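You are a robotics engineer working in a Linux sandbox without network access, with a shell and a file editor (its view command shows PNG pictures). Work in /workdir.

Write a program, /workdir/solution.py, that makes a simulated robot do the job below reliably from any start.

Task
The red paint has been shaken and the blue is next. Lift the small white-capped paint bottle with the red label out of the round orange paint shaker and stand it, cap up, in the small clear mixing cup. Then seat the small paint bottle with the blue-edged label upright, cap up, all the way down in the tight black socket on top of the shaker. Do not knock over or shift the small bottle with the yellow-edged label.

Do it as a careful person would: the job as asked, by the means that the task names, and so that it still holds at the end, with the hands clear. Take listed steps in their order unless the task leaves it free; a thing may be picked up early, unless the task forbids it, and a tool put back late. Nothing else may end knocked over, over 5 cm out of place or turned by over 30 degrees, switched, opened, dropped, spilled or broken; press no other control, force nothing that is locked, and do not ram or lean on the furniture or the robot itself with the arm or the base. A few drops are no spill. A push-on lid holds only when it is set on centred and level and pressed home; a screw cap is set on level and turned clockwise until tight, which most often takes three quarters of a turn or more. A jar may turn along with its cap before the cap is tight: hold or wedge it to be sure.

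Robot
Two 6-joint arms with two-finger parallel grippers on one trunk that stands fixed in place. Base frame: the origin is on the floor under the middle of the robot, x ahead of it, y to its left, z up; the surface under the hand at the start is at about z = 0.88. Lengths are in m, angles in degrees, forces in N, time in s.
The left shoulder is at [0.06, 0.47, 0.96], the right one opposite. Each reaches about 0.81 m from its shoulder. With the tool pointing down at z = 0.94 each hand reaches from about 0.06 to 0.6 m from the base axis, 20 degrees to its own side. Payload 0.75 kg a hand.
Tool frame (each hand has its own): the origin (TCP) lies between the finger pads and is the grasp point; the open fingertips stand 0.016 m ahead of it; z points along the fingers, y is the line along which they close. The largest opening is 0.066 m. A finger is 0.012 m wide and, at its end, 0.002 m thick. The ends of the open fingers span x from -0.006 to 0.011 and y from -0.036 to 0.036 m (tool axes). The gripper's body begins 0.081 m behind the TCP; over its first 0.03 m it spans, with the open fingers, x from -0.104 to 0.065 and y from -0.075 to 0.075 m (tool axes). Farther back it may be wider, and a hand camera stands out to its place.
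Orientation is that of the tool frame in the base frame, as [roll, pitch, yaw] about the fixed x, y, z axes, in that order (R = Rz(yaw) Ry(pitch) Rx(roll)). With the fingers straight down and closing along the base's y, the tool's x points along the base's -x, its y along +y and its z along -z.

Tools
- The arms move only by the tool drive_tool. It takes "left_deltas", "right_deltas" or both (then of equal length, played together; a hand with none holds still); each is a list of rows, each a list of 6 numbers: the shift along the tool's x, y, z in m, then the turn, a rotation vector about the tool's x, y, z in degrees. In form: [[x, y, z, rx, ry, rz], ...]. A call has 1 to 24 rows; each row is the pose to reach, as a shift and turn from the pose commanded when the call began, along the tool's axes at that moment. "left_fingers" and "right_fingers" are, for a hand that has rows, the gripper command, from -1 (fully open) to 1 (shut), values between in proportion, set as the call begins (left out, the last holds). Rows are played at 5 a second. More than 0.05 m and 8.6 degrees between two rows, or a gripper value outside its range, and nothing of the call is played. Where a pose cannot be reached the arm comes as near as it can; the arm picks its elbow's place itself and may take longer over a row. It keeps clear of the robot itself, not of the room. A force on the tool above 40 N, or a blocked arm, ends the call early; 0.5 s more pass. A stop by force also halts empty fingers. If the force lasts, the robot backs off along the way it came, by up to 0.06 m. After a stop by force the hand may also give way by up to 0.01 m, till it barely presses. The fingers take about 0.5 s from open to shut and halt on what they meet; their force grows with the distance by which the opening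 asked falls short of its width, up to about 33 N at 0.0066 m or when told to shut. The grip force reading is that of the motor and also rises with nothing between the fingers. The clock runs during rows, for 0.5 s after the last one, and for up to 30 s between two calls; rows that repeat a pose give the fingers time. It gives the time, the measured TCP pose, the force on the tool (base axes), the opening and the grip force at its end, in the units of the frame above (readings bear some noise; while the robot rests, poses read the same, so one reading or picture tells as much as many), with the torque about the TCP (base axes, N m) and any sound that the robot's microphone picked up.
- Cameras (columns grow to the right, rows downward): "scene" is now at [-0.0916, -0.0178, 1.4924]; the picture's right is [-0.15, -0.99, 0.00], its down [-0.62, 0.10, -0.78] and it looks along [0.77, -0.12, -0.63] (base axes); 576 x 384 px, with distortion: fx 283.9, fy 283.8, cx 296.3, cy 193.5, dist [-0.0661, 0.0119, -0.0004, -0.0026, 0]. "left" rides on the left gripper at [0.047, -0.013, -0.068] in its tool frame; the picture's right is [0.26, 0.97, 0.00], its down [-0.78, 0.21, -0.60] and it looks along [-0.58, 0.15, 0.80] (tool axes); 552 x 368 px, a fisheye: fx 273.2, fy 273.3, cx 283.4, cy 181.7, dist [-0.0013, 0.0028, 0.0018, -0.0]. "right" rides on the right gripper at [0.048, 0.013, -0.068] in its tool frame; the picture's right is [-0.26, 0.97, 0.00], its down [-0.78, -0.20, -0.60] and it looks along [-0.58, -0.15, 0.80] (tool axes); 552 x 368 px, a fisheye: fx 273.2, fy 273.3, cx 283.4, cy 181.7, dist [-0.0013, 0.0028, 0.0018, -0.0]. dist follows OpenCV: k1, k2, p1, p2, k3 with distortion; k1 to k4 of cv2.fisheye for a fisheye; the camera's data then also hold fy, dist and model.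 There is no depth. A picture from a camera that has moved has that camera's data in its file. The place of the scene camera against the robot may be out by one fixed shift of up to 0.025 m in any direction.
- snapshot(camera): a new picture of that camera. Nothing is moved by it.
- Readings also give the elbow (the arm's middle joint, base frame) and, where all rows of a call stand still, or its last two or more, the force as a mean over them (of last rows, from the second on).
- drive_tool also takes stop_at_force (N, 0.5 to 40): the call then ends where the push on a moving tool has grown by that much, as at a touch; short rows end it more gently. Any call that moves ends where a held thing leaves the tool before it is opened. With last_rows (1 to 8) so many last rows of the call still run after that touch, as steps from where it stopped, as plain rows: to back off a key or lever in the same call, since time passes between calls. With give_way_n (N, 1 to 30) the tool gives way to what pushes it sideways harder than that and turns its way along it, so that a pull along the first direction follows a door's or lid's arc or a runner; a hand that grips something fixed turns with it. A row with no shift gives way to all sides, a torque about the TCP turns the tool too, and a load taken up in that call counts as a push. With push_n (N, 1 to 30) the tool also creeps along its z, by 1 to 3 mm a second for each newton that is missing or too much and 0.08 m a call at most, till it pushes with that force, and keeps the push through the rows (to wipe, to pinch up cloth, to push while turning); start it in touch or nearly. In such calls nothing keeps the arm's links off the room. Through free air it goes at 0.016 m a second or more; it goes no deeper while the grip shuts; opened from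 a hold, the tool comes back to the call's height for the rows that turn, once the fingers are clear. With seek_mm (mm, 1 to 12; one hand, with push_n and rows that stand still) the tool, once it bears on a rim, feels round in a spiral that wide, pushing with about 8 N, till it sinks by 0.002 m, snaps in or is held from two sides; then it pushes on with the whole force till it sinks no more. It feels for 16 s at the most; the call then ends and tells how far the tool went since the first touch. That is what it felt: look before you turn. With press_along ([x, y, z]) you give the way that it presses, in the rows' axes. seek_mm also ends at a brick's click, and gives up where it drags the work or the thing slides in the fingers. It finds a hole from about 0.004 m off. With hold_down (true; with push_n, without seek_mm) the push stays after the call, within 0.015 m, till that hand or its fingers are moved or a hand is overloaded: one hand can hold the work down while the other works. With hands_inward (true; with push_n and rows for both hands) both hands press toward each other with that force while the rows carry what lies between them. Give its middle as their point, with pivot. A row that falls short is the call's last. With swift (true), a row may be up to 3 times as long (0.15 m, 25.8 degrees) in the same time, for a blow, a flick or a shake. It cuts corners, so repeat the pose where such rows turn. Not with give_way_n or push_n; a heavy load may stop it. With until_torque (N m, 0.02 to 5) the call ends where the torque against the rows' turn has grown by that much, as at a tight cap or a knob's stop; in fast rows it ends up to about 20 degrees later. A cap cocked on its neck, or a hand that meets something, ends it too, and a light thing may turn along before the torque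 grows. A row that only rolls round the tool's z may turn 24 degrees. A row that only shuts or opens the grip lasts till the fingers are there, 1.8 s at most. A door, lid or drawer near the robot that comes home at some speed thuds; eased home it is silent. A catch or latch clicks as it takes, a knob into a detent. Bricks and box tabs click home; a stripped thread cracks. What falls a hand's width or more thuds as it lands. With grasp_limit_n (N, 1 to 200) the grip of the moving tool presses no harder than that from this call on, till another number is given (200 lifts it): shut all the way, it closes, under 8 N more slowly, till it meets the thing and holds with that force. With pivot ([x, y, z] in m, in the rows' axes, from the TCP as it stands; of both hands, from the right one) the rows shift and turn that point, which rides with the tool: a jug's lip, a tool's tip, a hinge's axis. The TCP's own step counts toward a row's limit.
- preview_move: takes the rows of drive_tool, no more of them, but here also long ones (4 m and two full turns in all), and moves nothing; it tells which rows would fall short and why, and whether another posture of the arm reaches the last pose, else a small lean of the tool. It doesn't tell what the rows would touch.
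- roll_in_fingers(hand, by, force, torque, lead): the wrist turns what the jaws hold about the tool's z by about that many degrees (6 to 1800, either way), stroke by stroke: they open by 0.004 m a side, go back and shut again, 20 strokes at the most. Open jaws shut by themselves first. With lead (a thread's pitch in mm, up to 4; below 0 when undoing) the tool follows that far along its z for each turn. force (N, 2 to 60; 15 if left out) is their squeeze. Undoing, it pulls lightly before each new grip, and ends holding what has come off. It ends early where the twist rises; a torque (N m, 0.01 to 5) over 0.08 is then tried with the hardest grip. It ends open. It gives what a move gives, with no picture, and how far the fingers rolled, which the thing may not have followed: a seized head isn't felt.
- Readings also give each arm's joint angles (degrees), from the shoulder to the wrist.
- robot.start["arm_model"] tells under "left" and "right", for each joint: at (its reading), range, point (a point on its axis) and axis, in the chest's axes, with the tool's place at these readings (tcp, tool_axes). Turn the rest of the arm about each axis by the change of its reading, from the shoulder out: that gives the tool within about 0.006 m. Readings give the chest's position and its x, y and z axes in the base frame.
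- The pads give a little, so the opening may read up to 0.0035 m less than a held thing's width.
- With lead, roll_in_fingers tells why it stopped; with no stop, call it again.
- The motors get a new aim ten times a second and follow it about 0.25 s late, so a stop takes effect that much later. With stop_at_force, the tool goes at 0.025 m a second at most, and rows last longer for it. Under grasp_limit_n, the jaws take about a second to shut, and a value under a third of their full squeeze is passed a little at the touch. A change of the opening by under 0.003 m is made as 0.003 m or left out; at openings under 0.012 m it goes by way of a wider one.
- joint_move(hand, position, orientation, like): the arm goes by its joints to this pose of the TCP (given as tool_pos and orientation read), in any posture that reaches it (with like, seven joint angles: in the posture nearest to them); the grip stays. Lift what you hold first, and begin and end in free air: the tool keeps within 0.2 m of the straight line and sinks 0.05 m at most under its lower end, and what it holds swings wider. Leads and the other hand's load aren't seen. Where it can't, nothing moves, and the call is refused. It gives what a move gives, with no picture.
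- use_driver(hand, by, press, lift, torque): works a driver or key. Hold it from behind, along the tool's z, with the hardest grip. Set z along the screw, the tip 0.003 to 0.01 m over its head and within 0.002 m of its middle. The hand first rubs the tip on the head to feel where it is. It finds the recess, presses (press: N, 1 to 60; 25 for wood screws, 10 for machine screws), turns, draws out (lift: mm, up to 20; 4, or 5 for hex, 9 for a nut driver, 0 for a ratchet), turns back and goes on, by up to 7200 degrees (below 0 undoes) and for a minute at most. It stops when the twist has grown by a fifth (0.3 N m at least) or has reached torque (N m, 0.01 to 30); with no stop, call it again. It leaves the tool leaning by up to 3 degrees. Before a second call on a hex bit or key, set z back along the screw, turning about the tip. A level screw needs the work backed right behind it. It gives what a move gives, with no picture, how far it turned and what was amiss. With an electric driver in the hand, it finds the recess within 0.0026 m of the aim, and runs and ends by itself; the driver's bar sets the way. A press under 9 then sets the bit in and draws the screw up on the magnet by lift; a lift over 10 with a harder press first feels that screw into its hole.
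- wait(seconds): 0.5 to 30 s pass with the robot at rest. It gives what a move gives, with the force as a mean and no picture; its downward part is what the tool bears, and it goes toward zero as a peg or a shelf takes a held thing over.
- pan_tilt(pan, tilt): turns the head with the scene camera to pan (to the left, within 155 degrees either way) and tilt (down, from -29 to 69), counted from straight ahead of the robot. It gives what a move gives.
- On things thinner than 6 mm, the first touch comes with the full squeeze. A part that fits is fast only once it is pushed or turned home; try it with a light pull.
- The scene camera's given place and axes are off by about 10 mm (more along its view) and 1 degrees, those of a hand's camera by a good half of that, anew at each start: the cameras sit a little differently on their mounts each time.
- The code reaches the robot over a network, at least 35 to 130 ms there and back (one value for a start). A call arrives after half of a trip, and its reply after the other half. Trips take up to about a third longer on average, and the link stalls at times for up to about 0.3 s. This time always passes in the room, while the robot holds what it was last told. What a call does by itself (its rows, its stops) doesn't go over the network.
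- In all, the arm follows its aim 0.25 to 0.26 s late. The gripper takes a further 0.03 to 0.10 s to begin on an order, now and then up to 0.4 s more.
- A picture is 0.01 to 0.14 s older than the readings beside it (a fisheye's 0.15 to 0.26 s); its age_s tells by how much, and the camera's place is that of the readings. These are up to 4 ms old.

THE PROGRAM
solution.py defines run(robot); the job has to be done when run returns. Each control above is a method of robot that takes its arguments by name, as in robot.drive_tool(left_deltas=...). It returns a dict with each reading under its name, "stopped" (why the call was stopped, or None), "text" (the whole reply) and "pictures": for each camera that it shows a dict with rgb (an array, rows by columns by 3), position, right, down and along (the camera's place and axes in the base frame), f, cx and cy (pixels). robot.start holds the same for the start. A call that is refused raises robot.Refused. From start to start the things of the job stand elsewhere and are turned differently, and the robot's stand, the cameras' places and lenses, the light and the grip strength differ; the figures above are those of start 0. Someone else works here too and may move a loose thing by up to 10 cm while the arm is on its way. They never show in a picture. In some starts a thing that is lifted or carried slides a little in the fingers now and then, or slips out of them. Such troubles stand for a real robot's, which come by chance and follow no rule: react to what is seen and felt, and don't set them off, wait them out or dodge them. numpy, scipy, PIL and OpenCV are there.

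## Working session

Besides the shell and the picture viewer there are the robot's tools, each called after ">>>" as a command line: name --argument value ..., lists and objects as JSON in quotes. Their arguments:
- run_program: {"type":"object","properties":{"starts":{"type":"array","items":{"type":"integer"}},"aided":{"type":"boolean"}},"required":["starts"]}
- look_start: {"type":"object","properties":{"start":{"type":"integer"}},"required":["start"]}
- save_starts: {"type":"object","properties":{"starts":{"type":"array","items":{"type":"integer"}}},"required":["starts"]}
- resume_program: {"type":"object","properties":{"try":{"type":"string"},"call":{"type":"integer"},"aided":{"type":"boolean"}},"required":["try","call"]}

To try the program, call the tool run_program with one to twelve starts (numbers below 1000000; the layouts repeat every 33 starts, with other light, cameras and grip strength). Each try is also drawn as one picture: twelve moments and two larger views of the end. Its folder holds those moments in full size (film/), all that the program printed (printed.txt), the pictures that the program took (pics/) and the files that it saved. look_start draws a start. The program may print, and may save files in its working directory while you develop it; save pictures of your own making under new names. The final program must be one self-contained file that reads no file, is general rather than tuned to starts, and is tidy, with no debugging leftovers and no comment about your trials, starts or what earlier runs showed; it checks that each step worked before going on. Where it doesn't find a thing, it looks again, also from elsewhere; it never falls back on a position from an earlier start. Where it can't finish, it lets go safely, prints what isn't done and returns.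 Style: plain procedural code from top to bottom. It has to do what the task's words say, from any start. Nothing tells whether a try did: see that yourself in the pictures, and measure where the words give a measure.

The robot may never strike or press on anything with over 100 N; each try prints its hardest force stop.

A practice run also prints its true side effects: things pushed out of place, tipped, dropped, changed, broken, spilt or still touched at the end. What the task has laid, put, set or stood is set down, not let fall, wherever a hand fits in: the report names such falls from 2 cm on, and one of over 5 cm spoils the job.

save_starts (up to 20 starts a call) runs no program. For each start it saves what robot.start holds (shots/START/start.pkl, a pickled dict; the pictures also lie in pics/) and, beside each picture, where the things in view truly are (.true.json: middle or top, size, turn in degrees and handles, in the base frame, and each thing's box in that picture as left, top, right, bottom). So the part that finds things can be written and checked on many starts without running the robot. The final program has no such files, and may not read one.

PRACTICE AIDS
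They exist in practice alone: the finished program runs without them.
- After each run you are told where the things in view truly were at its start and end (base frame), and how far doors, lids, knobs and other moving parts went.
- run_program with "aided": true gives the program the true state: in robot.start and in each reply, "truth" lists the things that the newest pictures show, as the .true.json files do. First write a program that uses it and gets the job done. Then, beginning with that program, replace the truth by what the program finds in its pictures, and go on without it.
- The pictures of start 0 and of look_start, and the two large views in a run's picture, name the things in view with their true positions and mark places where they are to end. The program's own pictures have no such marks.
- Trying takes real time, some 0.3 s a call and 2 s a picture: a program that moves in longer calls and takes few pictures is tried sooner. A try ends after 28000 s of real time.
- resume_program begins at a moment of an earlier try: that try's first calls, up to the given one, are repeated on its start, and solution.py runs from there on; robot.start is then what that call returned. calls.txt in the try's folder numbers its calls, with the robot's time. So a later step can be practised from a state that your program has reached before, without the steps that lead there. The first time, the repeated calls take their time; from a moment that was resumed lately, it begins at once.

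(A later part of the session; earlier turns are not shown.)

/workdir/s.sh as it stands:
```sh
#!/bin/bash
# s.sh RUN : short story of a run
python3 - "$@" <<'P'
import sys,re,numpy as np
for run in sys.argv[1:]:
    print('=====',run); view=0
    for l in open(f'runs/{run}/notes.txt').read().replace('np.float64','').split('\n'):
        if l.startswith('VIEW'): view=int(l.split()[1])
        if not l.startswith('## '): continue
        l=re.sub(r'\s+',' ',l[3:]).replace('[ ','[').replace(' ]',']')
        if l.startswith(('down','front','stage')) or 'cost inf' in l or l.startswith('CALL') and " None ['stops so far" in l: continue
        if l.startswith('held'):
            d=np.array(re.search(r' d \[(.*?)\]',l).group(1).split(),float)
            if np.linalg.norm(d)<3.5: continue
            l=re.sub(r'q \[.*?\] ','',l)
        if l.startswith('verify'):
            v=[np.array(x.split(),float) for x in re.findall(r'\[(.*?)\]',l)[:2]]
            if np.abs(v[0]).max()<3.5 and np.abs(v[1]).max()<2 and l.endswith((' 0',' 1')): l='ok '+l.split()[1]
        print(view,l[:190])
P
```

>>> run_program --starts '[1000,2017,3141,4242,5050,6180,7071,8128,9973,12345,27182,31415]'

```text
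start 1000: the program ran to its end; ended at 205 s after 131 calls; force stops 0; side effects: none; picture: runs/020_start1000/film.png
truly, at the start (base frame, m): paint bottle middle [0.53, -0.1, 0.988], turned 90.0 degrees; funnel cup top [0.401, 0.08, 0.884], turned 76.0 degrees; paint bottle middle [0.415, -0.1, 0.917], turned -90.0 degrees; vortex cup top [0.53, -0.1, 0.951], turned -90.0 degrees; paint bottle middle [0.415, -0.16, 0.917], turned -90.0 degrees; paint bottle cap middle [0.415, -0.16, 0.946], turned -90.0 degrees; red paint can nozzle middle [0.5, 0.055, 1.07], slid to -0.0 (shut 0.0, open 0.003); paint bottle cap middle [0.415, -0.1, 0.946], turned -90.0 degrees; primer can nozzle middle [0.5, 0.14, 1.07], slid to -0.0 (shut 0.0, open 0.003); mixing cup middle [0.401, 0.08, 0.905], turned 76.0 degrees; paint bottle cap middle [0.53, -0.1, 1.017], turned 90.0 degrees; red paint can middle [0.5, 0.055, 0.97], turned -90.0 degrees; spray booth power switch middle [0.463, 0.255, 1.242], turned to -9.0 degrees (shut -9.0, open 9.0); primer can middle [0.5, 0.14, 0.97], turned -90.0 degrees; soap mould pattern middle [0.44, -0.25, 0.891], turned -90.0 degrees; paint shaker cup middle [0.53, -0.1, 0.952], slid to -0.0 (shut 0.0, open 0.004)
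truly, at the end (base frame, m): paint bottle middle [0.403, 0.081, 0.921], turned 100.0 degrees; funnel cup top [0.401, 0.08, 0.884], turned 76.0 degrees; paint bottle middle [0.53, -0.1, 0.988], turned -124.0 degrees; vortex cup top [0.53, -0.1, 0.951], turned -90.0 degrees; paint bottle middle [0.415, -0.16, 0.917], turned -90.0 degrees; spray booth power switch middle [0.463, 0.255, 1.242], turned to -9.0 degrees (shut -9.0, open 9.0); vacuum former power switch middle [0.481, -0.38, 0.93], turned to -9.0 degrees (shut -9.0, open 9.0); paint bottle cap middle [0.415, -0.16, 0.946], turned -90.0 degrees; soap mould pattern middle [0.44, -0.25, 0.891], turned -90.0 degrees; vacuum former vacuum switch middle [0.481, -0.56, 0.93], turned to -9.0 degrees (shut -9.0, open 9.0); vacuum former frame middle [0.575, -0.47, 0.999], slid to -0.0 (shut 0.0, open 0.195); primer can nozzle middle [0.5, 0.14, 1.07], slid to -0.0 (shut 0.0, open 0.003); vacuum former clamp ring middle [0.602, -0.498, 1.006], turned to -0.0 degrees (shut 0.0, open 92.0); vacuum former middle [0.62, -0.47, 1.085], turned -90.0 degrees; paint bottle cap middle [0.403, 0.081, 0.95], turned 100.0 degrees; desk sign blank middle [0.59, 0.45, 0.954], turned -90.0 degrees
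truly, parts that move: red paint can nozzle slides from 0 (shut) to 3 (open) mm: -0 at the start, -0 to -0 on the way, -0 at the end; primer can nozzle slides from 0 (shut) to 3 (open) mm: -0 at the start, -0 to -0 on the way, -0 at the end; spray booth power switch turns from -9 (shut) to 9 (open) degrees: -9 at the start, -9 to -9 on the way, -9 at the end; paint shaker cup slides from 0 (shut) to 4 (open) mm: -0 at the start, -0 to 2.6 on the way, -0 at the end; vacuum former power switch turns from -9 (shut) to 9 (open) degrees: -9 at the start, -9 to -9 on the way, -9 at the end; vacuum former vacuum switch turns from -9 (shut) to 9 (open) degrees: -9 at the start, -9 to -9 on the way, -9 at the end; vacuum former frame slides from 0 (shut) to 195 (open) mm: -0 at the start, -0 to -0 on the way, -0 at the end; vacuum former clamp ring turns from 0 (shut) to 92 (open) degrees: -0 at the start, -0 to -0 on the way, -0 at the end
  return _methods._mean(a, axis=axis, dtype=dtype,
  ret = ret.dtype.type(ret / rcount)

start 2017: the program ran to its end; ended at 195 s after 119 calls; force stops 0; side effects: none; picture: runs/020_start2017/film.png
truly, at the start (base frame, m): paint bottle middle [0.53, -0.1, 0.988], turned 90.0 degrees; funnel cup top [0.401, 0.081, 0.884], turned -139.0 degrees; paint bottle middle [0.415, -0.1, 0.917], turned -90.0 degrees; vortex cup top [0.53, -0.1, 0.951], turned -90.0 degrees; paint bottle middle [0.415, -0.16, 0.917], turned -90.0 degrees; red paint can nozzle middle [0.5, 0.055, 1.07], slid to -0.0 (shut 0.0, open 0.003); primer can nozzle middle [0.5, 0.14, 1.07], slid to -0.0 (shut 0.0, open 0.003); paint bottle cap middle [0.415, -0.16, 0.946], turned -90.0 degrees; paint bottle cap middle [0.415, -0.1, 0.946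], turned -90.0 degrees; mixing cup middle [0.401, 0.081, 0.905], turned -139.0 degrees; red paint can middle [0.5, 0.055, 0.97], turned -90.0 degrees; spray booth power switch middle [0.463, 0.255, 1.242], turned to -9.0 degrees (shut -9.0, open 9.0); primer can middle [0.5, 0.14, 0.97], turned -90.0 degrees; paint bottle cap middle [0.53, -0.1, 1.017], turned 90.0 degrees; soap mould pattern middle [0.44, -0.25, 0.891], turned -90.0 degrees; paint shaker cup middle [0.53, -0.1, 0.952], slid to -0.0 (shut 0.0, open 0.004)
truly, at the end (base frame, m): paint bottle middle [0.402, 0.084, 0.921], turned 110.0 degrees; funnel cup top [0.401, 0.081, 0.884], turned -139.0 degrees; paint bottle middle [0.53, -0.1, 0.988], turned -129.0 degrees; vortex cup top [0.53, -0.1, 0.951], turned -90.0 degrees; paint bottle middle [0.415, -0.16, 0.917], turned -90.0 degrees; spray booth power switch middle [0.463, 0.255, 1.242], turned to -9.0 degrees (shut -9.0, open 9.0); vacuum former power switch middle [0.481, -0.38, 0.93], turned to -9.0 degrees (shut -9.0, open 9.0); vacuum former vacuum switch middle [0.481, -0.56, 0.93], turned to -9.0 degrees (shut -9.0, open 9.0); soap mould pattern middle [0.44, -0.25, 0.891], turned -90.0 degrees; paint bottle cap middle [0.415, -0.16, 0.946], turned -90.0 degrees; vacuum former frame middle [0.575, -0.47, 0.999], slid to -0.0 (shut 0.0, open 0.195); primer can nozzle middle [0.5, 0.14, 1.07], slid to -0.0 (shut 0.0, open 0.003); vacuum former clamp ring middle [0.602, -0.498, 1.006], turned to -0.0 degrees (shut 0.0, open 92.0); vacuum former middle [0.62, -0.47, 1.085], turned -90.0 degrees; paint bottle cap middle [0.402, 0.084, 0.95], turned 110.0 degrees; desk sign blank middle [0.59, 0.45, 0.954], turned -90.0 degrees
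truly, parts that move: red paint can nozzle slides from 0 (shut) to 3 (open) mm: -0 at the start, -0 to -0 on the way, -0 at the end; primer can nozzle slides from 0 (shut) to 3 (open) mm: -0 at the start, -0 to -0 on the way, -0 at the end; spray booth power switch turns from -9 (shut) to 9 (open) degrees: -9 at the start, -9 to -9 on the way, -9 at the end; paint shaker cup slides from 0 (shut) to 4 (open) mm: -0 at the start, -0 to 1.2 on the way, -0 at the end; vacuum former power switch turns from -9 (shut) to 9 (open) degrees: -9 at the start, -9 to -9 on the way, -9 at the end; vacuum former vacuum switch turns from -9 (shut) to 9 (open) degrees: -9 at the start, -9 to -9 on the way, -9 at the end; vacuum former frame slides from 0 (shut) to 195 (open) mm: -0 at the start, -0 to -0 on the way, -0 at the end; vacuum former clamp ring turns from 0 (shut) to 92 (open) degrees: -0 at the start, -0 to -0 on the way, -0 at the end

start 3141: the program ran to its end; ended at 204 s after 126 calls; force stops 0; side effects: none; picture: runs/020_start3141/film.png
truly, at the start (base frame, m): paint bottle middle [0.53, -0.1, 0.988], turned 90.0 degrees; funnel cup top [0.408, -0.016, 0.884], turned -125.0 degrees; paint bottle middle [0.415, -0.1, 0.917], turned -90.0 degrees; vortex cup top [0.53, -0.1, 0.951], turned -90.0 degrees; paint bottle middle [0.415, -0.16, 0.917], turned -90.0 degrees; red paint can nozzle middle [0.5, 0.055, 1.07], slid to -0.0 (shut 0.0, open 0.003); paint bottle cap middle [0.415, -0.16, 0.946], turned -90.0 degrees; primer can nozzle middle [0.5, 0.14, 1.07], slid to -0.0 (shut 0.0, open 0.003); paint bottle cap middle [0.415, -0.1, 0.946], turned -90.0 degrees; mixing cup middle [0.408, -0.016, 0.905], turned -125.0 degrees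; red paint can middle [0.5, 0.055, 0.97], turned -90.0 degrees; paint bottle cap middle [0.53, -0.1, 1.017], turned 90.0 degrees; primer can middle [0.5, 0.14, 0.97], turned -90.0 degrees; spray booth power switch middle [0.463, 0.255, 1.242], turned to -9.0 degrees (shut -9.0, open 9.0); soap mould pattern middle [0.44, -0.25, 0.891], turned -90.0 degrees; paint shaker cup middle [0.53, -0.1, 0.952], slid to -0.0 (shut 0.0, open 0.004)
truly, at the end (base frame, m): paint bottle middle [0.41, -0.014, 0.921], turned 104.0 degrees; funnel cup top [0.408, -0.016, 0.884], turned -125.0 degrees; paint bottle middle [0.53, -0.1, 0.988], turned -128.0 degrees; vortex cup top [0.53, -0.1, 0.951], turned -90.0 degrees; paint bottle middle [0.415, -0.16, 0.917], turned -90.0 degrees; spray booth power switch middle [0.463, 0.255, 1.242], turned to -9.0 degrees (shut -9.0, open 9.0); vacuum former power switch middle [0.481, -0.38, 0.93], turned to -9.0 degrees (shut -9.0, open 9.0); paint bottle cap middle [0.415, -0.16, 0.946], turned -90.0 degrees; vacuum former vacuum switch middle [0.481, -0.56, 0.93], turned to -9.0 degrees (shut -9.0, open 9.0); soap mould pattern middle [0.44, -0.25, 0.891], turned -90.0 degrees; vacuum former frame middle [0.575, -0.47, 0.999], slid to -0.0 (shut 0.0, open 0.195); primer can nozzle middle [0.5, 0.14, 1.07], slid to -0.0 (shut 0.0, open 0.003); vacuum former clamp ring middle [0.602, -0.498, 1.006], turned to -0.0 degrees (shut 0.0, open 92.0); vacuum former middle [0.62, -0.47, 1.085], turned -90.0 degrees; styrene sheet middle [0.62, -0.47, 1.29], turned -90.0 degrees; styrene sheet middle [0.62, -0.47, 1.291], turned -87.0 degrees
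truly, parts that move: red paint can nozzle slides from 0 (shut) to 3 (open) mm: -0 at the start, -0 to -0 on the way, -0 at the end; primer can nozzle slides from 0 (shut) to 3 (open) mm: -0 at the start, -0 to -0 on the way, -0 at the end; spray booth power switch turns from -9 (shut) to 9 (open) degrees: -9 at the start, -9 to -9 on the way, -9 at the end; paint shaker cup slides from 0 (shut) to 4 (open) mm: -0 at the start, -0 to 0.9 on the way, -0 at the end; vacuum former power switch turns from -9 (shut) to 9 (open) degrees: -9 at the start, -9 to -9 on the way, -9 at the end; vacuum former vacuum switch turns from -9 (shut) to 9 (open) degrees: -9 at the start, -9 to -9 on the way, -9 at the end; vacuum former frame slides from 0 (shut) to 195 (open) mm: -0 at the start, -0 to -0 on the way, -0 at the end; vacuum former clamp ring turns from 0 (shut) to 92 (open) degrees: -0 at the start, -0 to -0 on the way, -0 at the end

start 4242: the program ran to its end; ended at 201 s after 128 calls; force stops 0; side effects: none; picture: runs/020_start4242/film.png
truly, at the start (base frame, m): paint bottle middle [0.48, -0.05, 0.988], turned 90.0 degrees; funnel cup top [0.356, 0.135, 0.884], turned -21.0 degrees; paint bottle middle [0.365, -0.05, 0.917], turned -90.0 degrees; vortex cup top [0.48, -0.05, 0.951], turned -90.0 degrees; paint bottle middle [0.365, -0.11, 0.917], turned -90.0 degrees; red paint can nozzle middle [0.45, 0.105, 1.07], slid to -0.0 (shut 0.0, open 0.003); paint bottle cap middle [0.365, -0.11, 0.946], turned -90.0 degrees; primer can nozzle middle [0.45, 0.19, 1.07], slid to -0.0 (shut 0.0, open 0.003); paint bottle cap middle [0.365, -0.05, 0.946], turned -90.0 degrees; paint bottle cap middle [0.48, -0.05, 1.017], turned 90.0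 degrees; mixing cup middle [0.356, 0.135, 0.905], turned -21.0 degrees; red paint can middle [0.45, 0.105, 0.97], turned -90.0 degrees; primer can middle [0.45, 0.19, 0.97], turned -90.0 degrees; paint shaker cup middle [0.48, -0.05, 0.952], slid to -0.0 (shut 0.0, open 0.004); soap mould pattern middle [0.39, -0.2, 0.891], turned -90.0 degrees; paint shaker middle [0.48, -0.05, 0.911], turned -90.0 degrees
truly, at the end (base frame, m): paint bottle middle [0.357, 0.134, 0.921], turned 109.0 degrees; funnel cup top [0.356, 0.135, 0.884], turned -21.0 degrees; paint bottle middle [0.48, -0.05, 0.988], turned -119.0 degrees; vortex cup top [0.48, -0.05, 0.951], turned -90.0 degrees; paint bottle middle [0.365, -0.11, 0.917], turned -90.0 degrees; spray booth power switch middle [0.413, 0.305, 1.242], turned to -9.0 degrees (shut -9.0, open 9.0); vacuum former power switch middle [0.431, -0.33, 0.93], turned to -9.0 degrees (shut -9.0, open 9.0); vacuum former vacuum switch middle [0.431, -0.51, 0.93], turned to -9.0 degrees (shut -9.0, open 9.0); primer can nozzle middle [0.45, 0.19, 1.07], slid to -0.0 (shut 0.0, open 0.003); vacuum former frame middle [0.525, -0.42, 0.999], slid to -0.0 (shut 0.0, open 0.195); paint bottle cap middle [0.357, 0.134, 0.95], turned 109.0 degrees; vacuum former clamp ring middle [0.552, -0.448, 1.006], turned to -0.0 degrees (shut 0.0, open 92.0); vacuum former middle [0.57, -0.42, 1.085], turned -90.0 degrees; soap mould pattern middle [0.39, -0.2, 0.891], turned -90.0 degrees; primer can middle [0.45, 0.19, 0.97], turned -90.0 degrees; styrene sheet middle [0.57, -0.42, 1.29], turned -90.0 degrees
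truly, parts that move: red paint can nozzle slides from 0 (shut) to 3 (open) mm: -0 at the start, -0 to -0 on the way, -0 at the end; primer can nozzle slides from 0 (shut) to 3 (open) mm: -0 at the start, -0 to -0 on the way, -0 at the end; paint shaker cup slides from 0 (shut) to 4 (open) mm: -0 at the start, -0 to 0.7 on the way, -0 at the end; vacuum former power switch turns from -9 (shut) to 9 (open) degrees: -9 at the start, -9 to -9 on the way, -9 at the end; vacuum former vacuum switch turns from -9 (shut) to 9 (open) degrees: -9 at the start, -9 to -9 on the way, -9 at the end; vacuum former frame slides from 0 (shut) to 195 (open) mm: -0 at the start, -0 to -0 on the way, -0 at the end; vacuum former clamp ring turns from 0 (shut) to 92 (open) degrees: -0 at the start, -0 to -0 on the way, -0 at the end; spray booth power switch turns from -9 (shut) to 9 (open) degrees: -9 at the start, -9 to -9 on the way, -9 at the end

start 5050: the program ran to its end; ended at 419 s after 229 calls; force stops 0; side effects: none; picture: runs/020_start5050/film.png
truly, at the start (base frame, m): paint bottle middle [0.53, -0.1, 0.988], turned 90.0 degrees; funnel cup top [0.393, 0.156, 0.884], turned -86.0 degrees; paint bottle middle [0.415, -0.1, 0.917], turned -90.0 degrees; vortex cup top [0.53, -0.1, 0.951], turned -90.0 degrees; paint bottle middle [0.415, -0.16, 0.917], turned -90.0 degrees; spray booth power switch middle [0.462, 0.255, 1.242], turned to -9.0 degrees (shut -9.0, open 9.0); filament dryer start button middle [0.24, -0.932, 0.914], slid to -0.0 (shut 0.0, open 0.003); vacuum former vacuum switch middle [0.481, -0.56, 0.93], turned to -9.0 degrees (shut -9.0, open 9.0); desk sign blank middle [0.59, 0.45, 0.954], turned -90.0 degrees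; filament dryer timer dial middle [0.06, -0.925, 0.911], turned to 0.0 degrees (shut 0.0, open 140.0); primer can nozzle middle [0.5, 0.14, 1.07], slid to -0.0 (shut 0.0, open 0.003); spray booth turntable middle [0.59, 0.45, 0.891], turned to 0.0 degrees (shut 0.0, open 360.0); mixing cup middle [0.393, 0.156, 0.905], turned -86.0 degrees; filament dryer lid middle [0.145, -1.071, 1.021], turned to -0.0 degrees (shut 0.0, open 100.0); vacuum former frame middle [0.575, -0.47, 0.999], slid to -0.0 (shut 0.0, open 0.195); vacuum former clamp ring middle [0.602, -0.498, 1.006], turned to -0.0 degrees (shut 0.0, open 92.0)
truly, at the end (base frame, m): paint bottle middle [0.394, 0.155, 0.921], turned 82.0 degrees; funnel cup top [0.393, 0.156, 0.884], turned -86.0 degrees; paint bottle middle [0.53, -0.099, 0.988], turned -123.0 degrees; vortex cup top [0.53, -0.1, 0.951], turned -90.0 degrees; paint bottle middle [0.415, -0.16, 0.917], turned -90.0 degrees; spray booth power switch middle [0.462, 0.255, 1.242], turned to -9.0 degrees (shut -9.0, open 9.0); vacuum former power switch middle [0.481, -0.38, 0.93], turned to -9.0 degrees (shut -9.0, open 9.0); paint bottle cap middle [0.394, 0.155, 0.95], turned 82.0 degrees; vacuum former vacuum switch middle [0.481, -0.56, 0.93], turned to -9.0 degrees (shut -9.0, open 9.0); paint bottle cap middle [0.415, -0.16, 0.946], turned -90.0 degrees; soap mould pattern middle [0.44, -0.25, 0.891], turned -90.0 degrees; mixing cup middle [0.393, 0.156, 0.905], turned -86.0 degrees; vacuum former frame middle [0.575, -0.47, 0.999], slid to -0.0 (shut 0.0, open 0.195); primer can nozzle middle [0.5, 0.14, 1.07], slid to -0.0 (shut 0.0, open 0.003); vacuum former clamp ring middle [0.602, -0.498, 1.006], turned to -0.0 degrees (shut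 0.0, open 92.0); vacuum former middle [0.62, -0.47, 1.085], turned -90.0 degrees
truly, parts that move: spray booth power switch turns from -9 (shut) to 9 (open) degrees: -9 at the start, -9 to -9 on the way, -9 at the end; filament dryer start button slides from 0 (shut) to 3 (open) mm: -0 at the start, -0 to -0 on the way, -0 at the end; vacuum former vacuum switch turns from -9 (shut) to 9 (open) degrees: -9 at the start, -9 to -9 on the way, -9 at the end; filament dryer timer dial turns from 0 (shut) to 140 (open) degrees: 0 at the start, 0 to 0 on the way, 0 at the end; primer can nozzle slides from 0 (shut) to 3 (open) mm: -0 at the start, -0 to -0 on the way, -0 at the end; spray booth turntable turns from 0 (shut) to 360 (open) degrees: 0 at the start, 0 to 0 on the way, 0 at the end; filament dryer lid turns from 0 (shut) to 100 (open) degrees: -0 at the start, -0 to -0 on the way, -0 at the end; vacuum former frame slides from 0 (shut) to 195 (open) mm: -0 at the start, -0 to -0 on the way, -0 at the end
Setback: the bottle slipped out of the fingers

start 6180: the program ran to its end; ended at 197 s after 126 calls; force stops 0; side effects: none; picture: runs/020_start6180/film.png
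truly, at the start (base frame, m): paint bottle middle [0.53, -0.1, 0.988], turned 90.0 degrees; funnel cup top [0.393, 0.097, 0.884], turned 110.0 degrees; paint bottle middle [0.415, -0.1, 0.917], turned -90.0 degrees; vortex cup top [0.53, -0.1, 0.951], turned -90.0 degrees; paint bottle middle [0.415, -0.16, 0.917], turned -90.0 degrees; primer can nozzle middle [0.5, 0.14, 1.07], slid to -0.0 (shut 0.0, open 0.003); red paint can nozzle middle [0.5, 0.055, 1.07], slid to -0.0 (shut 0.0, open 0.003); mixing cup middle [0.393, 0.097, 0.905], turned 110.0 degrees; paint bottle cap middle [0.415, -0.16, 0.946], turned -90.0 degrees; paint bottle cap middle [0.415, -0.1, 0.946], turned -90.0 degrees; primer can middle [0.5, 0.14, 0.97], turned -90.0 degrees; red paint can middle [0.5, 0.055, 0.97], turned -90.0 degrees; paint bottle cap middle [0.53, -0.1, 1.017], turned 90.0 degrees; paint shaker cup middle [0.53, -0.1, 0.952], slid to -0.0 (shut 0.0, open 0.004); soap mould pattern middle [0.44, -0.25, 0.891], turned -90.0 degrees; paint shaker middle [0.53, -0.1, 0.911], turned -90.0 degrees
truly, at the end (base frame, m): paint bottle middle [0.393, 0.098, 0.921], turned 121.0 degrees; funnel cup top [0.393, 0.097, 0.884], turned 110.0 degrees; paint bottle middle [0.53, -0.1, 0.988], turned -120.0 degrees; vortex cup top [0.53, -0.1, 0.951], turned -90.0 degrees; paint bottle middle [0.415, -0.16, 0.917], turned -90.0 degrees; spray booth power switch middle [0.462, 0.255, 1.242], turned to -9.0 degrees (shut -9.0, open 9.0); vacuum former power switch middle [0.481, -0.38, 0.93], turned to -9.0 degrees (shut -9.0, open 9.0); vacuum former vacuum switch middle [0.481, -0.56, 0.93], turned to -9.0 degrees (shut -9.0, open 9.0); soap mould pattern middle [0.44, -0.25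, 0.891], turned -90.0 degrees; paint bottle cap middle [0.415, -0.16, 0.946], turned -90.0 degrees; vacuum former frame middle [0.575, -0.47, 0.999], slid to -0.0 (shut 0.0, open 0.195); primer can nozzle middle [0.5, 0.14, 1.07], slid to -0.0 (shut 0.0, open 0.003); paint bottle cap middle [0.393, 0.098, 0.95], turned 121.0 degrees; vacuum former clamp ring middle [0.602, -0.498, 1.006], turned to -0.0 degrees (shut 0.0, open 92.0); vacuum former middle [0.62, -0.47, 1.085], turned -90.0 degrees; mixing cup middle [0.393, 0.097, 0.905], turned 110.0 degrees
truly, parts that move: primer can nozzle slides from 0 (shut) to 3 (open) mm: -0 at the start, -0 to -0 on the way, -0 at the end; red paint can nozzle slides from 0 (shut) to 3 (open) mm: -0 at the start, -0 to -0 on the way, -0 at the end; paint shaker cup slides from 0 (shut) to 4 (open) mm: -0 at the start, -0 to 1.8 on the way, -0 at the end; vacuum former power switch turns from -9 (shut) to 9 (open) degrees: -9 at the start, -9 to -9 on the way, -9 at the end; vacuum former vacuum switch turns from -9 (shut) to 9 (open) degrees: -9 at the start, -9 to -9 on the way, -9 at the end; vacuum former frame slides from 0 (shut) to 195 (open) mm: -0 at the start, -0 to -0 on the way, -0 at the end; vacuum former clamp ring turns from 0 (shut) to 92 (open) degrees: -0 at the start, -0 to -0 on the way, -0 at the end; spray booth power switch turns from -9 (shut) to 9 (open) degrees: -9 at the start, -9 to -9 on the way, -9 at the end

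start 7071: the program ran to its end; ended at 198 s after 125 calls; force stops 0; side effects: none; picture: runs/020_start7071/film.png
truly, at the start (base frame, m): paint bottle middle [0.53, -0.1, 0.988], turned 90.0 degrees; funnel cup top [0.393, 0.097, 0.884], turned 110.0 degrees; paint bottle middle [0.415, -0.1, 0.917], turned -90.0 degrees; vortex cup top [0.53, -0.1, 0.951], turned -90.0 degrees; paint bottle middle [0.415, -0.16, 0.917], turned -90.0 degrees; red paint can nozzle middle [0.5, 0.055, 1.07], slid to -0.0 (shut 0.0, open 0.003); primer can nozzle middle [0.5, 0.14, 1.07], slid to -0.0 (shut 0.0, open 0.003); mixing cup middle [0.393, 0.097, 0.905], turned 110.0 degrees; spray booth power switch middle [0.463, 0.255, 1.242], turned to -9.0 degrees (shut -9.0, open 9.0); red paint can middle [0.5, 0.055, 0.97], turned -90.0 degrees; primer can middle [0.5, 0.14, 0.97], turned -90.0 degrees; paint bottle cap middle [0.415, -0.1, 0.946], turned -90.0 degrees; paint bottle cap middle [0.53, -0.1, 1.017], turned 90.0 degrees; filament dryer start button middle [0.24, -0.932, 0.914], slid to -0.0 (shut 0.0, open 0.003); paint bottle cap middle [0.415, -0.16, 0.946], turned -90.0 degrees; vacuum former vacuum switch middle [0.481, -0.56, 0.93], turned to -9.0 degrees (shut -9.0, open 9.0)
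truly, at the end (base frame, m): paint bottle middle [0.394, 0.097, 0.921], turned 101.0 degrees; funnel cup top [0.393, 0.097, 0.884], turned 110.0 degrees; paint bottle middle [0.53, -0.1, 0.988], turned -118.0 degrees; vortex cup top [0.53, -0.1, 0.951], turned -90.0 degrees; paint bottle middle [0.415, -0.16, 0.917], turned -90.0 degrees; spray booth power switch middle [0.463, 0.255, 1.242], turned to -9.0 degrees (shut -9.0, open 9.0); vacuum former power switch middle [0.481, -0.38, 0.93], turned to -9.0 degrees (shut -9.0, open 9.0); vacuum former vacuum switch middle [0.481, -0.56, 0.93], turned to -9.0 degrees (shut -9.0, open 9.0); soap mould pattern middle [0.44, -0.25, 0.891], turned -90.0 degrees; paint bottle cap middle [0.415, -0.16, 0.946], turned -90.0 degrees; vacuum former frame middle [0.575, -0.47, 0.999], slid to -0.0 (shut 0.0, open 0.195); primer can nozzle middle [0.5, 0.14, 1.07], slid to -0.0 (shut 0.0, open 0.003); paint bottle cap middle [0.394, 0.097, 0.95], turned 101.0 degrees; vacuum former clamp ring middle [0.602, -0.498, 1.006], turned to -0.0 degrees (shut 0.0, open 92.0); vacuum former middle [0.62, -0.47, 1.085], turned -90.0 degrees; mixing cup middle [0.393, 0.097, 0.905], turned 110.0 degrees
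truly, parts that move: red paint can nozzle slides from 0 (shut) to 3 (open) mm: -0 at the start, -0 to -0 on the way, -0 at the end; primer can nozzle slides from 0 (shut) to 3 (open) mm: -0 at the start, -0 to -0 on the way, -0 at the end; spray booth power switch turns from -9 (shut) to 9 (open) degrees: -9 at the start, -9 to -9 on the way, -9 at the end; filament dryer start button slides from 0 (shut) to 3 (open) mm: -0 at the start, -0 to -0 on the way, -0 at the end; vacuum former vacuum switch turns from -9 (shut) to 9 (open) degrees: -9 at the start, -9 to -9 on the way, -9 at the end; vacuum former power switch turns from -9 (shut) to 9 (open) degrees: -9 at the start, -9 to -9 on the way, -9 at the end; paint shaker cup slides from 0 (shut) to 4 (open) mm: -0 at the start, -0 to 3.1 on the way, -0 at the end; vacuum former frame slides from 0 (shut) to 195 (open) mm: -0 at the start, -0 to -0 on the way, -0 at the end

start 8128: the program ran to its end; ended at 201 s after 122 calls; force stops 0; side effects: none; picture: runs/020_start8128/film.png
truly, at the start (base frame, m): paint bottle middle [0.53, -0.1, 0.988], turned 90.0 degrees; funnel cup top [0.401, 0.08, 0.884], turned 76.0 degrees; paint bottle middle [0.415, -0.1, 0.917], turned -90.0 degrees; vortex cup top [0.53, -0.1, 0.951], turned -90.0 degrees; paint bottle middle [0.415, -0.16, 0.917], turned -90.0 degrees; red paint can nozzle middle [0.5, 0.055, 1.07], slid to -0.0 (shut 0.0, open 0.003); paint bottle cap middle [0.415, -0.16, 0.946], turned -90.0 degrees; primer can nozzle middle [0.5, 0.14, 1.07], slid to -0.0 (shut 0.0, open 0.003); paint bottle cap middle [0.415, -0.1, 0.946], turned -90.0 degrees; mixing cup middle [0.401, 0.08, 0.905], turned 76.0 degrees; red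 paint can middle [0.5, 0.055, 0.97], turned -90.0 degrees; primer can middle [0.5, 0.14, 0.97], turned -90.0 degrees; paint bottle cap middle [0.53, -0.1, 1.017], turned 90.0 degrees; spray booth power switch middle [0.463, 0.255, 1.242], turned to -9.0 degrees (shut -9.0, open 9.0); soap mould pattern middle [0.44, -0.25, 0.891], turned -90.0 degrees; paint shaker cup middle [0.53, -0.1, 0.952], slid to -0.0 (shut 0.0, open 0.004)
truly, at the end (base frame, m): paint bottle middle [0.401, 0.084, 0.921], turned 109.0 degrees; funnel cup top [0.401, 0.08, 0.884], turned 76.0 degrees; paint bottle middle [0.53, -0.1, 0.988], turned -128.0 degrees; vortex cup top [0.53, -0.1, 0.951], turned -90.0 degrees; paint bottle middle [0.415, -0.16, 0.917], turned -90.0 degrees; spray booth power switch middle [0.463, 0.255, 1.242], turned to -9.0 degrees (shut -9.0, open 9.0); vacuum former power switch middle [0.481, -0.38, 0.93], turned to -9.0 degrees (shut -9.0, open 9.0); paint bottle cap middle [0.415, -0.16, 0.946], turned -90.0 degrees; soap mould pattern middle [0.44, -0.25, 0.891], turned -90.0 degrees; vacuum former vacuum switch middle [0.481, -0.56, 0.93], turned to -9.0 degrees (shut -9.0, open 9.0); vacuum former frame middle [0.575, -0.47, 0.999], slid to -0.0 (shut 0.0, open 0.195); primer can nozzle middle [0.5, 0.14, 1.07], slid to -0.0 (shut 0.0, open 0.003); paint bottle cap middle [0.401, 0.084, 0.95], turned 109.0 degrees; vacuum former clamp ring middle [0.602, -0.498, 1.006], turned to -0.0 degrees (shut 0.0, open 92.0); vacuum former middle [0.62, -0.47, 1.085], turned -90.0 degrees; primer can middle [0.5, 0.14, 0.97], turned -90.0 degrees
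truly, parts that move: red paint can nozzle slides from 0 (shut) to 3 (open) mm: -0 at the start, -0 to -0 on the way, -0 at the end; primer can nozzle slides from 0 (shut) to 3 (open) mm: -0 at the start, -0 to -0 on the way, -0 at the end; spray booth power switch turns from -9 (shut) to 9 (open) degrees: -9 at the start, -9 to -9 on the way, -9 at the end; paint shaker cup slides from 0 (shut) to 4 (open) mm: -0 at the start, -0 to 1.1 on the way, -0 at the end; vacuum former power switch turns from -9 (shut) to 9 (open) degrees: -9 at the start, -9 to -9 on the way, -9 at the end; vacuum former vacuum switch turns from -9 (shut) to 9 (open) degrees: -9 at the start, -9 to -9 on the way, -9 at the end; vacuum former frame slides from 0 (shut) to 195 (open) mm: -0 at the start, -0 to -0 on the way, -0 at the end; vacuum former clamp ring turns from 0 (shut) to 92 (open) degrees: -0 at the start, -0 to -0 on the way, -0 at the end

start 9973: the program ran to its end; ended at 190 s after 123 calls; force stops 0; side effects: none; picture: runs/020_start9973/film.png
truly, at the start (base frame, m): paint bottle middle [0.58, -0.15, 0.988], turned 90.0 degrees; funnel cup top [0.462, -0.071, 0.884], turned 145.0 degrees; paint bottle middle [0.465, -0.15, 0.917], turned -90.0 degrees; vortex cup top [0.58, -0.15, 0.951], turned -90.0 degrees; paint bottle middle [0.465, -0.21, 0.917], turned -90.0 degrees; primer can nozzle middle [0.55, 0.09, 1.07], slid to -0.0 (shut 0.0, open 0.003); red paint can nozzle middle [0.55, 0.005, 1.07], slid to -0.0 (shut 0.0, open 0.003); spray booth power switch middle [0.512, 0.205, 1.242], turned to -9.0 degrees (shut -9.0, open 9.0); paint bottle cap middle [0.465, -0.21, 0.946], turned -90.0 degrees; paint bottle cap middle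 [0.465, -0.15, 0.946], turned -90.0 degrees; primer can middle [0.55, 0.09, 0.97], turned -90.0 degrees; mixing cup middle [0.462, -0.071, 0.905], turned 145.0 degrees; red paint can middle [0.55, 0.005, 0.97], turned -90.0 degrees; paint bottle cap middle [0.58, -0.15, 1.017], turned 90.0 degrees; soap mould pattern middle [0.49, -0.3, 0.891], turned -90.0 degrees; paint shaker cup middle [0.58, -0.15, 0.952], slid to -0.0 (shut 0.0, open 0.004)
truly, at the end (base frame, m): paint bottle middle [0.46, -0.067, 0.921], turned 113.0 degrees; funnel cup top [0.462, -0.071, 0.884], turned 145.0 degrees; paint bottle middle [0.58, -0.15, 0.988], turned -51.0 degrees; vortex cup top [0.58, -0.15, 0.951], turned -90.0 degrees; paint bottle middle [0.465, -0.21, 0.917], turned -90.0 degrees; spray booth power switch middle [0.512, 0.205, 1.242], turned to -9.0 degrees (shut -9.0, open 9.0); paint bottle cap middle [0.465, -0.21, 0.946], turned -90.0 degrees; vacuum former power switch middle [0.531, -0.43, 0.93], turned to -9.0 degrees (shut -9.0, open 9.0); soap mould pattern middle [0.49, -0.3, 0.891], turned -90.0 degrees; vacuum former vacuum switch middle [0.531, -0.61, 0.93], turned to -9.0 degrees (shut -9.0, open 9.0)
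truly, parts that move: primer can nozzle slides from 0 (shut) to 3 (open) mm: -0 at the start, -0 to -0 on the way, -0 at the end; red paint can nozzle slides from 0 (shut) to 3 (open) mm: -0 at the start, -0 to -0 on the way, -0 at the end; spray booth power switch turns from -9 (shut) to 9 (open) degrees: -9 at the start, -9 to -9 on the way, -9 at the end; paint shaker cup slides from 0 (shut) to 4 (open) mm: -0 at the start, -0 to 1.4 on the way, -0 at the end; vacuum former power switch turns from -9 (shut) to 9 (open) degrees: -9 at the start, -9 to -9 on the way, -9 at the end; vacuum former vacuum switch turns from -9 (shut) to 9 (open) degrees: -9 at the start, -9 to -9 on the way, -9 at the end; paint shaker drive slides from -3 (shut) to 3 (open) mm: -0 at the start, -0 to -0 on the way, -0 at the end

start 12345: the program ran to its end; ended at 207 s after 132 calls; force stops 0; side effects: none; picture: runs/020_start12345/film.png
truly, at the start (base frame, m): paint bottle middle [0.53, -0.05, 0.988], turned 90.0 degrees; funnel cup top [0.418, 0.109, 0.884], turned 53.0 degrees; paint bottle middle [0.415, -0.05, 0.917], turned -90.0 degrees; vortex cup top [0.53, -0.05, 0.951], turned -90.0 degrees; paint bottle middle [0.415, -0.11, 0.917], turned -90.0 degrees; red paint can nozzle middle [0.5, 0.105, 1.07], slid to -0.0 (shut 0.0, open 0.003); paint bottle cap middle [0.415, -0.11, 0.946], turned -90.0 degrees; primer can nozzle middle [0.5, 0.19, 1.07], slid to -0.0 (shut 0.0, open 0.003); paint bottle cap middle [0.415, -0.05, 0.946], turned -90.0 degrees; mixing cup middle [0.418, 0.109, 0.905], turned 53.0 degrees; red paint can middle [0.5, 0.105, 0.97], turned -90.0 degrees; primer can middle [0.5, 0.19, 0.97], turned -90.0 degrees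; paint bottle cap middle [0.53, -0.05, 1.017], turned 90.0 degrees; spray booth power switch middle [0.463, 0.305, 1.242], turned to -9.0 degrees (shut -9.0, open 9.0); soap mould pattern middle [0.44, -0.2, 0.891], turned -90.0 degrees; paint shaker cup middle [0.53, -0.05, 0.952], slid to -0.0 (shut 0.0, open 0.004)
truly, at the end (base frame, m): paint bottle middle [0.421, 0.11, 0.921], turned 137.0 degrees; funnel cup top [0.418, 0.109, 0.884], turned 53.0 degrees; paint bottle middle [0.53, -0.05, 0.988], turned -53.0 degrees; vortex cup top [0.53, -0.05, 0.951], turned -90.0 degrees; paint bottle middle [0.415, -0.11, 0.917], turned -90.0 degrees; spray booth power switch middle [0.463, 0.305, 1.242], turned to -9.0 degrees (shut -9.0, open 9.0); vacuum former power switch middle [0.481, -0.33, 0.93], turned to -9.0 degrees (shut -9.0, open 9.0); vacuum former vacuum switch middle [0.481, -0.51, 0.93], turned to -9.0 degrees (shut -9.0, open 9.0); primer can nozzle middle [0.5, 0.19, 1.07], slid to -0.0 (shut 0.0, open 0.003); vacuum former frame middle [0.575, -0.42, 0.999], slid to -0.0 (shut 0.0, open 0.195); soap mould pattern middle [0.44, -0.2, 0.891], turned -90.0 degrees; primer can middle [0.5, 0.19, 0.97], turned -90.0 degrees; paint bottle cap middle [0.421, 0.11, 0.95], turned 137.0 degrees; paint bottle cap middle [0.415, -0.11, 0.946], turned -90.0 degrees; vacuum former clamp ring middle [0.602, -0.448, 1.006], turned to -0.0 degrees (shut 0.0, open 92.0); red paint can nozzle middle [0.5, 0.105, 1.07], slid to -0.0 (shut 0.0, open 0.003)
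truly, parts that move: red paint can nozzle slides from 0 (shut) to 3 (open) mm: -0 at the start, -0 to -0 on the way, -0 at the end; primer can nozzle slides from 0 (shut) to 3 (open) mm: -0 at the start, -0 to -0 on the way, -0 at the end; spray booth power switch turns from -9 (shut) to 9 (open) degrees: -9 at the start, -9 to -9 on the way, -9 at the end; paint shaker cup slides from 0 (shut) to 4 (open) mm: -0 at the start, -0 to 0.1 on the way, -0 at the end; vacuum former power switch turns from -9 (shut) to 9 (open) degrees: -9 at the start, -9 to -9 on the way, -9 at the end; vacuum former vacuum switch turns from -9 (shut) to 9 (open) degrees: -9 at the start, -9 to -9 on the way, -9 at the end; vacuum former frame slides from 0 (shut) to 195 (open) mm: -0 at the start, -0 to -0 on the way, -0 at the end; vacuum former clamp ring turns from 0 (shut) to 92 (open) degrees: -0 at the start, -0 to -0 on the way, -0 at the end

start 27182: the program ran to its end; ended at 198 s after 129 calls; force stops 0; side effects: none; picture: runs/020_start27182/film.png
truly, at the start (base frame, m): paint bottle middle [0.48, -0.15, 0.988], turned 90.0 degrees; funnel cup top [0.347, 0.015, 0.884], turned -136.0 degrees; paint bottle middle [0.365, -0.15, 0.917], turned -90.0 degrees; vortex cup top [0.48, -0.15, 0.951], turned -90.0 degrees; paint bottle middle [0.365, -0.21, 0.917], turned -90.0 degrees; primer can nozzle middle [0.45, 0.09, 1.07], slid to -0.0 (shut 0.0, open 0.003); red paint can nozzle middle [0.45, 0.005, 1.07], slid to -0.0 (shut 0.0, open 0.003); paint bottle cap middle [0.365, -0.21, 0.946], turned -90.0 degrees; spray booth power switch middle [0.413, 0.205, 1.242], turned to -9.0 degrees (shut -9.0, open 9.0); paint bottle cap middle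 [0.365, -0.15, 0.946], turned -90.0 degrees; paint bottle cap middle [0.48, -0.15, 1.017], turned 90.0 degrees; primer can middle [0.45, 0.09, 0.97], turned -90.0 degrees; red paint can middle [0.45, 0.005, 0.97], turned -90.0 degrees; mixing cup middle [0.347, 0.015, 0.905], turned -136.0 degrees; soap mould pattern middle [0.39, -0.3, 0.891], turned -90.0 degrees; paint shaker cup middle [0.48, -0.15, 0.952], slid to -0.0 (shut 0.0, open 0.004)
truly, at the end (base frame, m): paint bottle middle [0.347, 0.015, 0.921], turned 112.0 degrees; funnel cup top [0.347, 0.015, 0.884], turned -136.0 degrees; paint bottle middle [0.48, -0.15, 0.988], turned -119.0 degrees; vortex cup top [0.48, -0.15, 0.951], turned -90.0 degrees; paint bottle middle [0.365, -0.21, 0.917], turned -90.0 degrees; spray booth power switch middle [0.413, 0.205, 1.242], turned to -9.0 degrees (shut -9.0, open 9.0); vacuum former power switch middle [0.431, -0.43, 0.93], turned to -9.0 degrees (shut -9.0, open 9.0); paint bottle cap middle [0.365, -0.21, 0.946], turned -90.0 degrees; soap mould pattern middle [0.39, -0.3, 0.891], turned -90.0 degrees; vacuum former frame middle [0.525, -0.52, 0.999], slid to -0.0 (shut 0.0, open 0.195); vacuum former vacuum switch middle [0.431, -0.61, 0.93], turned to -9.0 degrees (shut -9.0, open 9.0); desk sign blank middle [0.54, 0.4, 0.954], turned -90.0 degrees; vacuum former middle [0.57, -0.52, 1.085], turned -90.0 degrees; vacuum former clamp ring middle [0.552, -0.548, 1.006], turned to -0.0 degrees (shut 0.0, open 92.0); paint bottle cap middle [0.48, -0.15, 1.017], turned -119.0 degrees; styrene sheet middle [0.57, -0.52, 1.29], turned -90.0 degrees
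truly, parts that move: primer can nozzle slides from 0 (shut) to 3 (open) mm: -0 at the start, -0 to -0 on the way, -0 at the end; red paint can nozzle slides from 0 (shut) to 3 (open) mm: -0 at the start, -0 to -0 on the way, -0 at the end; spray booth power switch turns from -9 (shut) to 9 (open) degrees: -9 at the start, -9 to -9 on the way, -9 at the end; paint shaker cup slides from 0 (shut) to 4 (open) mm: -0 at the start, -0 to 1 on the way, -0 at the end; vacuum former power switch turns from -9 (shut) to 9 (open) degrees: -9 at the start, -9 to -9 on the way, -9 at the end; vacuum former frame slides from 0 (shut) to 195 (open) mm: -0 at the start, -0 to -0 on the way, -0 at the end; vacuum former vacuum switch turns from -9 (shut) to 9 (open) degrees: -9 at the start, -9 to -9 on the way, -9 at the end; vacuum former clamp ring turns from 0 (shut) to 92 (open) degrees: -0 at the start, -0 to -0 on the way, -0 at the end

start 31415: the program ran to its end; ended at 178 s after 123 calls; force stops 0; side effects: none; picture: runs/020_start31415/film.png
truly, at the start (base frame, m): paint bottle middle [0.48, -0.1, 0.988], turned 90.0 degrees; funnel cup top [0.356, -0.028, 0.884], turned 163.0 degrees; paint bottle middle [0.365, -0.1, 0.917], turned -90.0 degrees; vortex cup top [0.48, -0.1, 0.951], turned -90.0 degrees; paint bottle middle [0.365, -0.16, 0.917], turned -90.0 degrees; paint bottle cap middle [0.365, -0.16, 0.946], turned -90.0 degrees; paint bottle cap middle [0.365, -0.1, 0.946], turned -90.0 degrees; spray booth power switch middle [0.412, 0.255, 1.242], turned to -9.0 degrees (shut -9.0, open 9.0); paint bottle cap middle [0.48, -0.1, 1.017], turned 90.0 degrees; soap mould pattern middle [0.39, -0.25, 0.891], turned -90.0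 degrees; vacuum former power switch middle [0.431, -0.38, 0.93], turned to -9.0 degrees (shut -9.0, open 9.0); paint shaker cup middle [0.48, -0.1, 0.952], slid to -0.0 (shut 0.0, open 0.004); mixing cup middle [0.356, -0.028, 0.905], turned 163.0 degrees; desk sign blank middle [0.54, 0.45, 0.954], turned -90.0 degrees; paint shaker middle [0.48, -0.1, 0.911], turned -90.0 degrees; red paint can nozzle middle [0.45, 0.055, 1.07], slid to -0.0 (shut 0.0, open 0.003)
truly, at the end (base frame, m): paint bottle middle [0.359, -0.025, 0.921], turned 105.0 degrees; funnel cup top [0.356, -0.028, 0.884], turned 163.0 degrees; paint bottle middle [0.48, -0.1, 0.988], turned -120.0 degrees; vortex cup top [0.48, -0.1, 0.951], turned -90.0 degrees; paint bottle middle [0.365, -0.16, 0.917], turned -90.0 degrees; spray booth power switch middle [0.412, 0.255, 1.242], turned to -9.0 degrees (shut -9.0, open 9.0); vacuum former power switch middle [0.431, -0.38, 0.93], turned to -9.0 degrees (shut -9.0, open 9.0); vacuum former vacuum switch middle [0.431, -0.56, 0.93], turned to -9.0 degrees (shut -9.0, open 9.0); soap mould pattern middle [0.39, -0.25, 0.891], turned -90.0 degrees; vacuum former frame middle [0.525, -0.47, 0.999], slid to -0.0 (shut 0.0, open 0.195); paint bottle cap middle [0.365, -0.16, 0.946], turned -90.0 degrees; primer can nozzle middle [0.45, 0.14, 1.07], slid to -0.0 (shut 0.0, open 0.003); vacuum former clamp ring middle [0.552, -0.498, 1.006], turned to -0.0 degrees (shut 0.0, open 92.0); vacuum former middle [0.57, -0.47, 1.085], turned -90.0 degrees; styrene sheet middle [0.57, -0.47, 1.29], turned -90.0 degrees; styrene sheet middle [0.57, -0.47, 1.291], turned -87.0 degrees
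truly, parts that move: spray booth power switch turns from -9 (shut) to 9 (open) degrees: -9 at the start, -9 to -9 on the way, -9 at the end; vacuum former power switch turns from -9 (shut) to 9 (open) degrees: -9 at the start, -9 to -9 on the way, -9 at the end; paint shaker cup slides from 0 (shut) to 4 (open) mm: -0 at the start, -0 to 1.1 on the way, -0 at the end; red paint can nozzle slides from 0 (shut) to 3 (open) mm: -0 at the start, -0 to -0 on the way, -0 at the end; spray booth turntable turns from 0 (shut) to 360 (open) degrees: 0 at the start, 0 to 0 on the way, 0 at the end; primer can nozzle slides from 0 (shut) to 3 (open) mm: -0 at the start, -0 to -0 on the way, -0 at the end; vacuum former vacuum switch turns from -9 (shut) to 9 (open) degrees: -9 at the start, -9 to -9 on the way, -9 at the end; vacuum former frame slides from 0 (shut) to 195 (open) mm: -0 at the start, -0 to -0 on the way, -0 at the end
```

```bash
cd /workdir && cp -r src old/src_020 && ./s.sh 020_start5050 | grep -v 'verify' | cut -c1-170; ./s.sh 020_start{1000,2017,3141,4242,6180,7071,8128,9973,12345,27182,31415} | grep '=====\|held\|MOVED\|TROUBLE\|head\|CALL\|not seen' | cut -c1-130; grep -h "^## verify" runs/020*/notes.txt | awk '{print $3}' | sort | uniq -c
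```

```text
===== 020_start5050
4 plan red right cost 4.5 of 15 8 pitch 58 hang 0.071 swing 0 from [0.542 -0.113 0.951] [0. 0. 1.] to bench [0.43 -0.02 0.88] [0. 0. 1.]
7 pick red miss [-0.3 0.6 0.4] gap 0.0159 shifted [0.2 -0.3 0.2] [0.544 -0.113 0.988]
9 held [41.8 -0.6 73.5] d [6.5 -1.3 12.1] [58.6 0.6] world [0.4316 -0.0234 0.8874] [-1.4 0.3] 
13 plan red left cost 2.1 of 34 1 pitch 60 hang 0.071 swing 10 from [0.431 -0.017 0.88] [0. 0. 1.] to cup [0.41 0.15 0.88] [0. 0. 1.]
18 pick red miss [-0.8 -0. -0.2] gap 0.0159 shifted [0.2 0.4 -0.2] [0.419 -0.009 0.917]
18 CALL 86 drive_tool 160.3 stopped in row 6 (left hand): the held thing left the tool; the commanded pose is now the measured one ['stopped in row 6 (left hand): the hel
18 TROUBLE the bottle slipped out of the fingers
21 plan red left cost 2.3 of 34 1 pitch 60 hang 0.071 swing 20 from [0.428 -0.017 0.88] [0. 0. 1.] to cup [0.4 0.16 0.88] [0. 0. 1.]
24 pick red miss [-0.6 -0. -1.] gap 0.0159 shifted [-0.1 -0. 0.1] [0.428 -0.016 0.917]
34 plan blue right cost 1.3 of 28 1 pitch 55 hang 0.071 swing 30 from [0.417 -0.1 0.88] [0. 0. 1.] to shaker [0.53 -0.1 0.95] [0. 0. 1.]
37 pick blue miss [0.6 -0.4 -0.4] gap 0.0159 shifted [0.6 -0. 0.1] [0.417 -0.1 0.917]
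===== 020_start1000
===== 020_start2017
===== 020_start3141
8 held [41. -0.2 68.4] d [6.1 -0.4 7.1] [55.7 0.1] world [0.5294 -0.1057 0.9787] [1.6 1.] 
===== 020_start4242
===== 020_start6180
8 held [51.4 -0.3 58.] d [5. -0.7 4.3] [44.3 0.3] world [0.5333 -0.1032 0.979] [0.2 1.2] 
===== 020_start7071
9 held [49.6 -0.6 57.1] d [4.4 -1.3 4.3] [45.3 0.6] world [0.3908 0.0211 0.9089] [-1.1 1.2] 
===== 020_start8128
9 held [49.7 0.2 61.3] d [5.4 1. 5.6] [47.2 -0.2] world [0.4111 -0.0017 0.9055] [1.1 0.2] 
===== 020_start9973
===== 020_start12345
===== 020_start27182
16 MOVED cup [1. 6. 0.]
===== 020_start31415
     24 blue
     24 red
```

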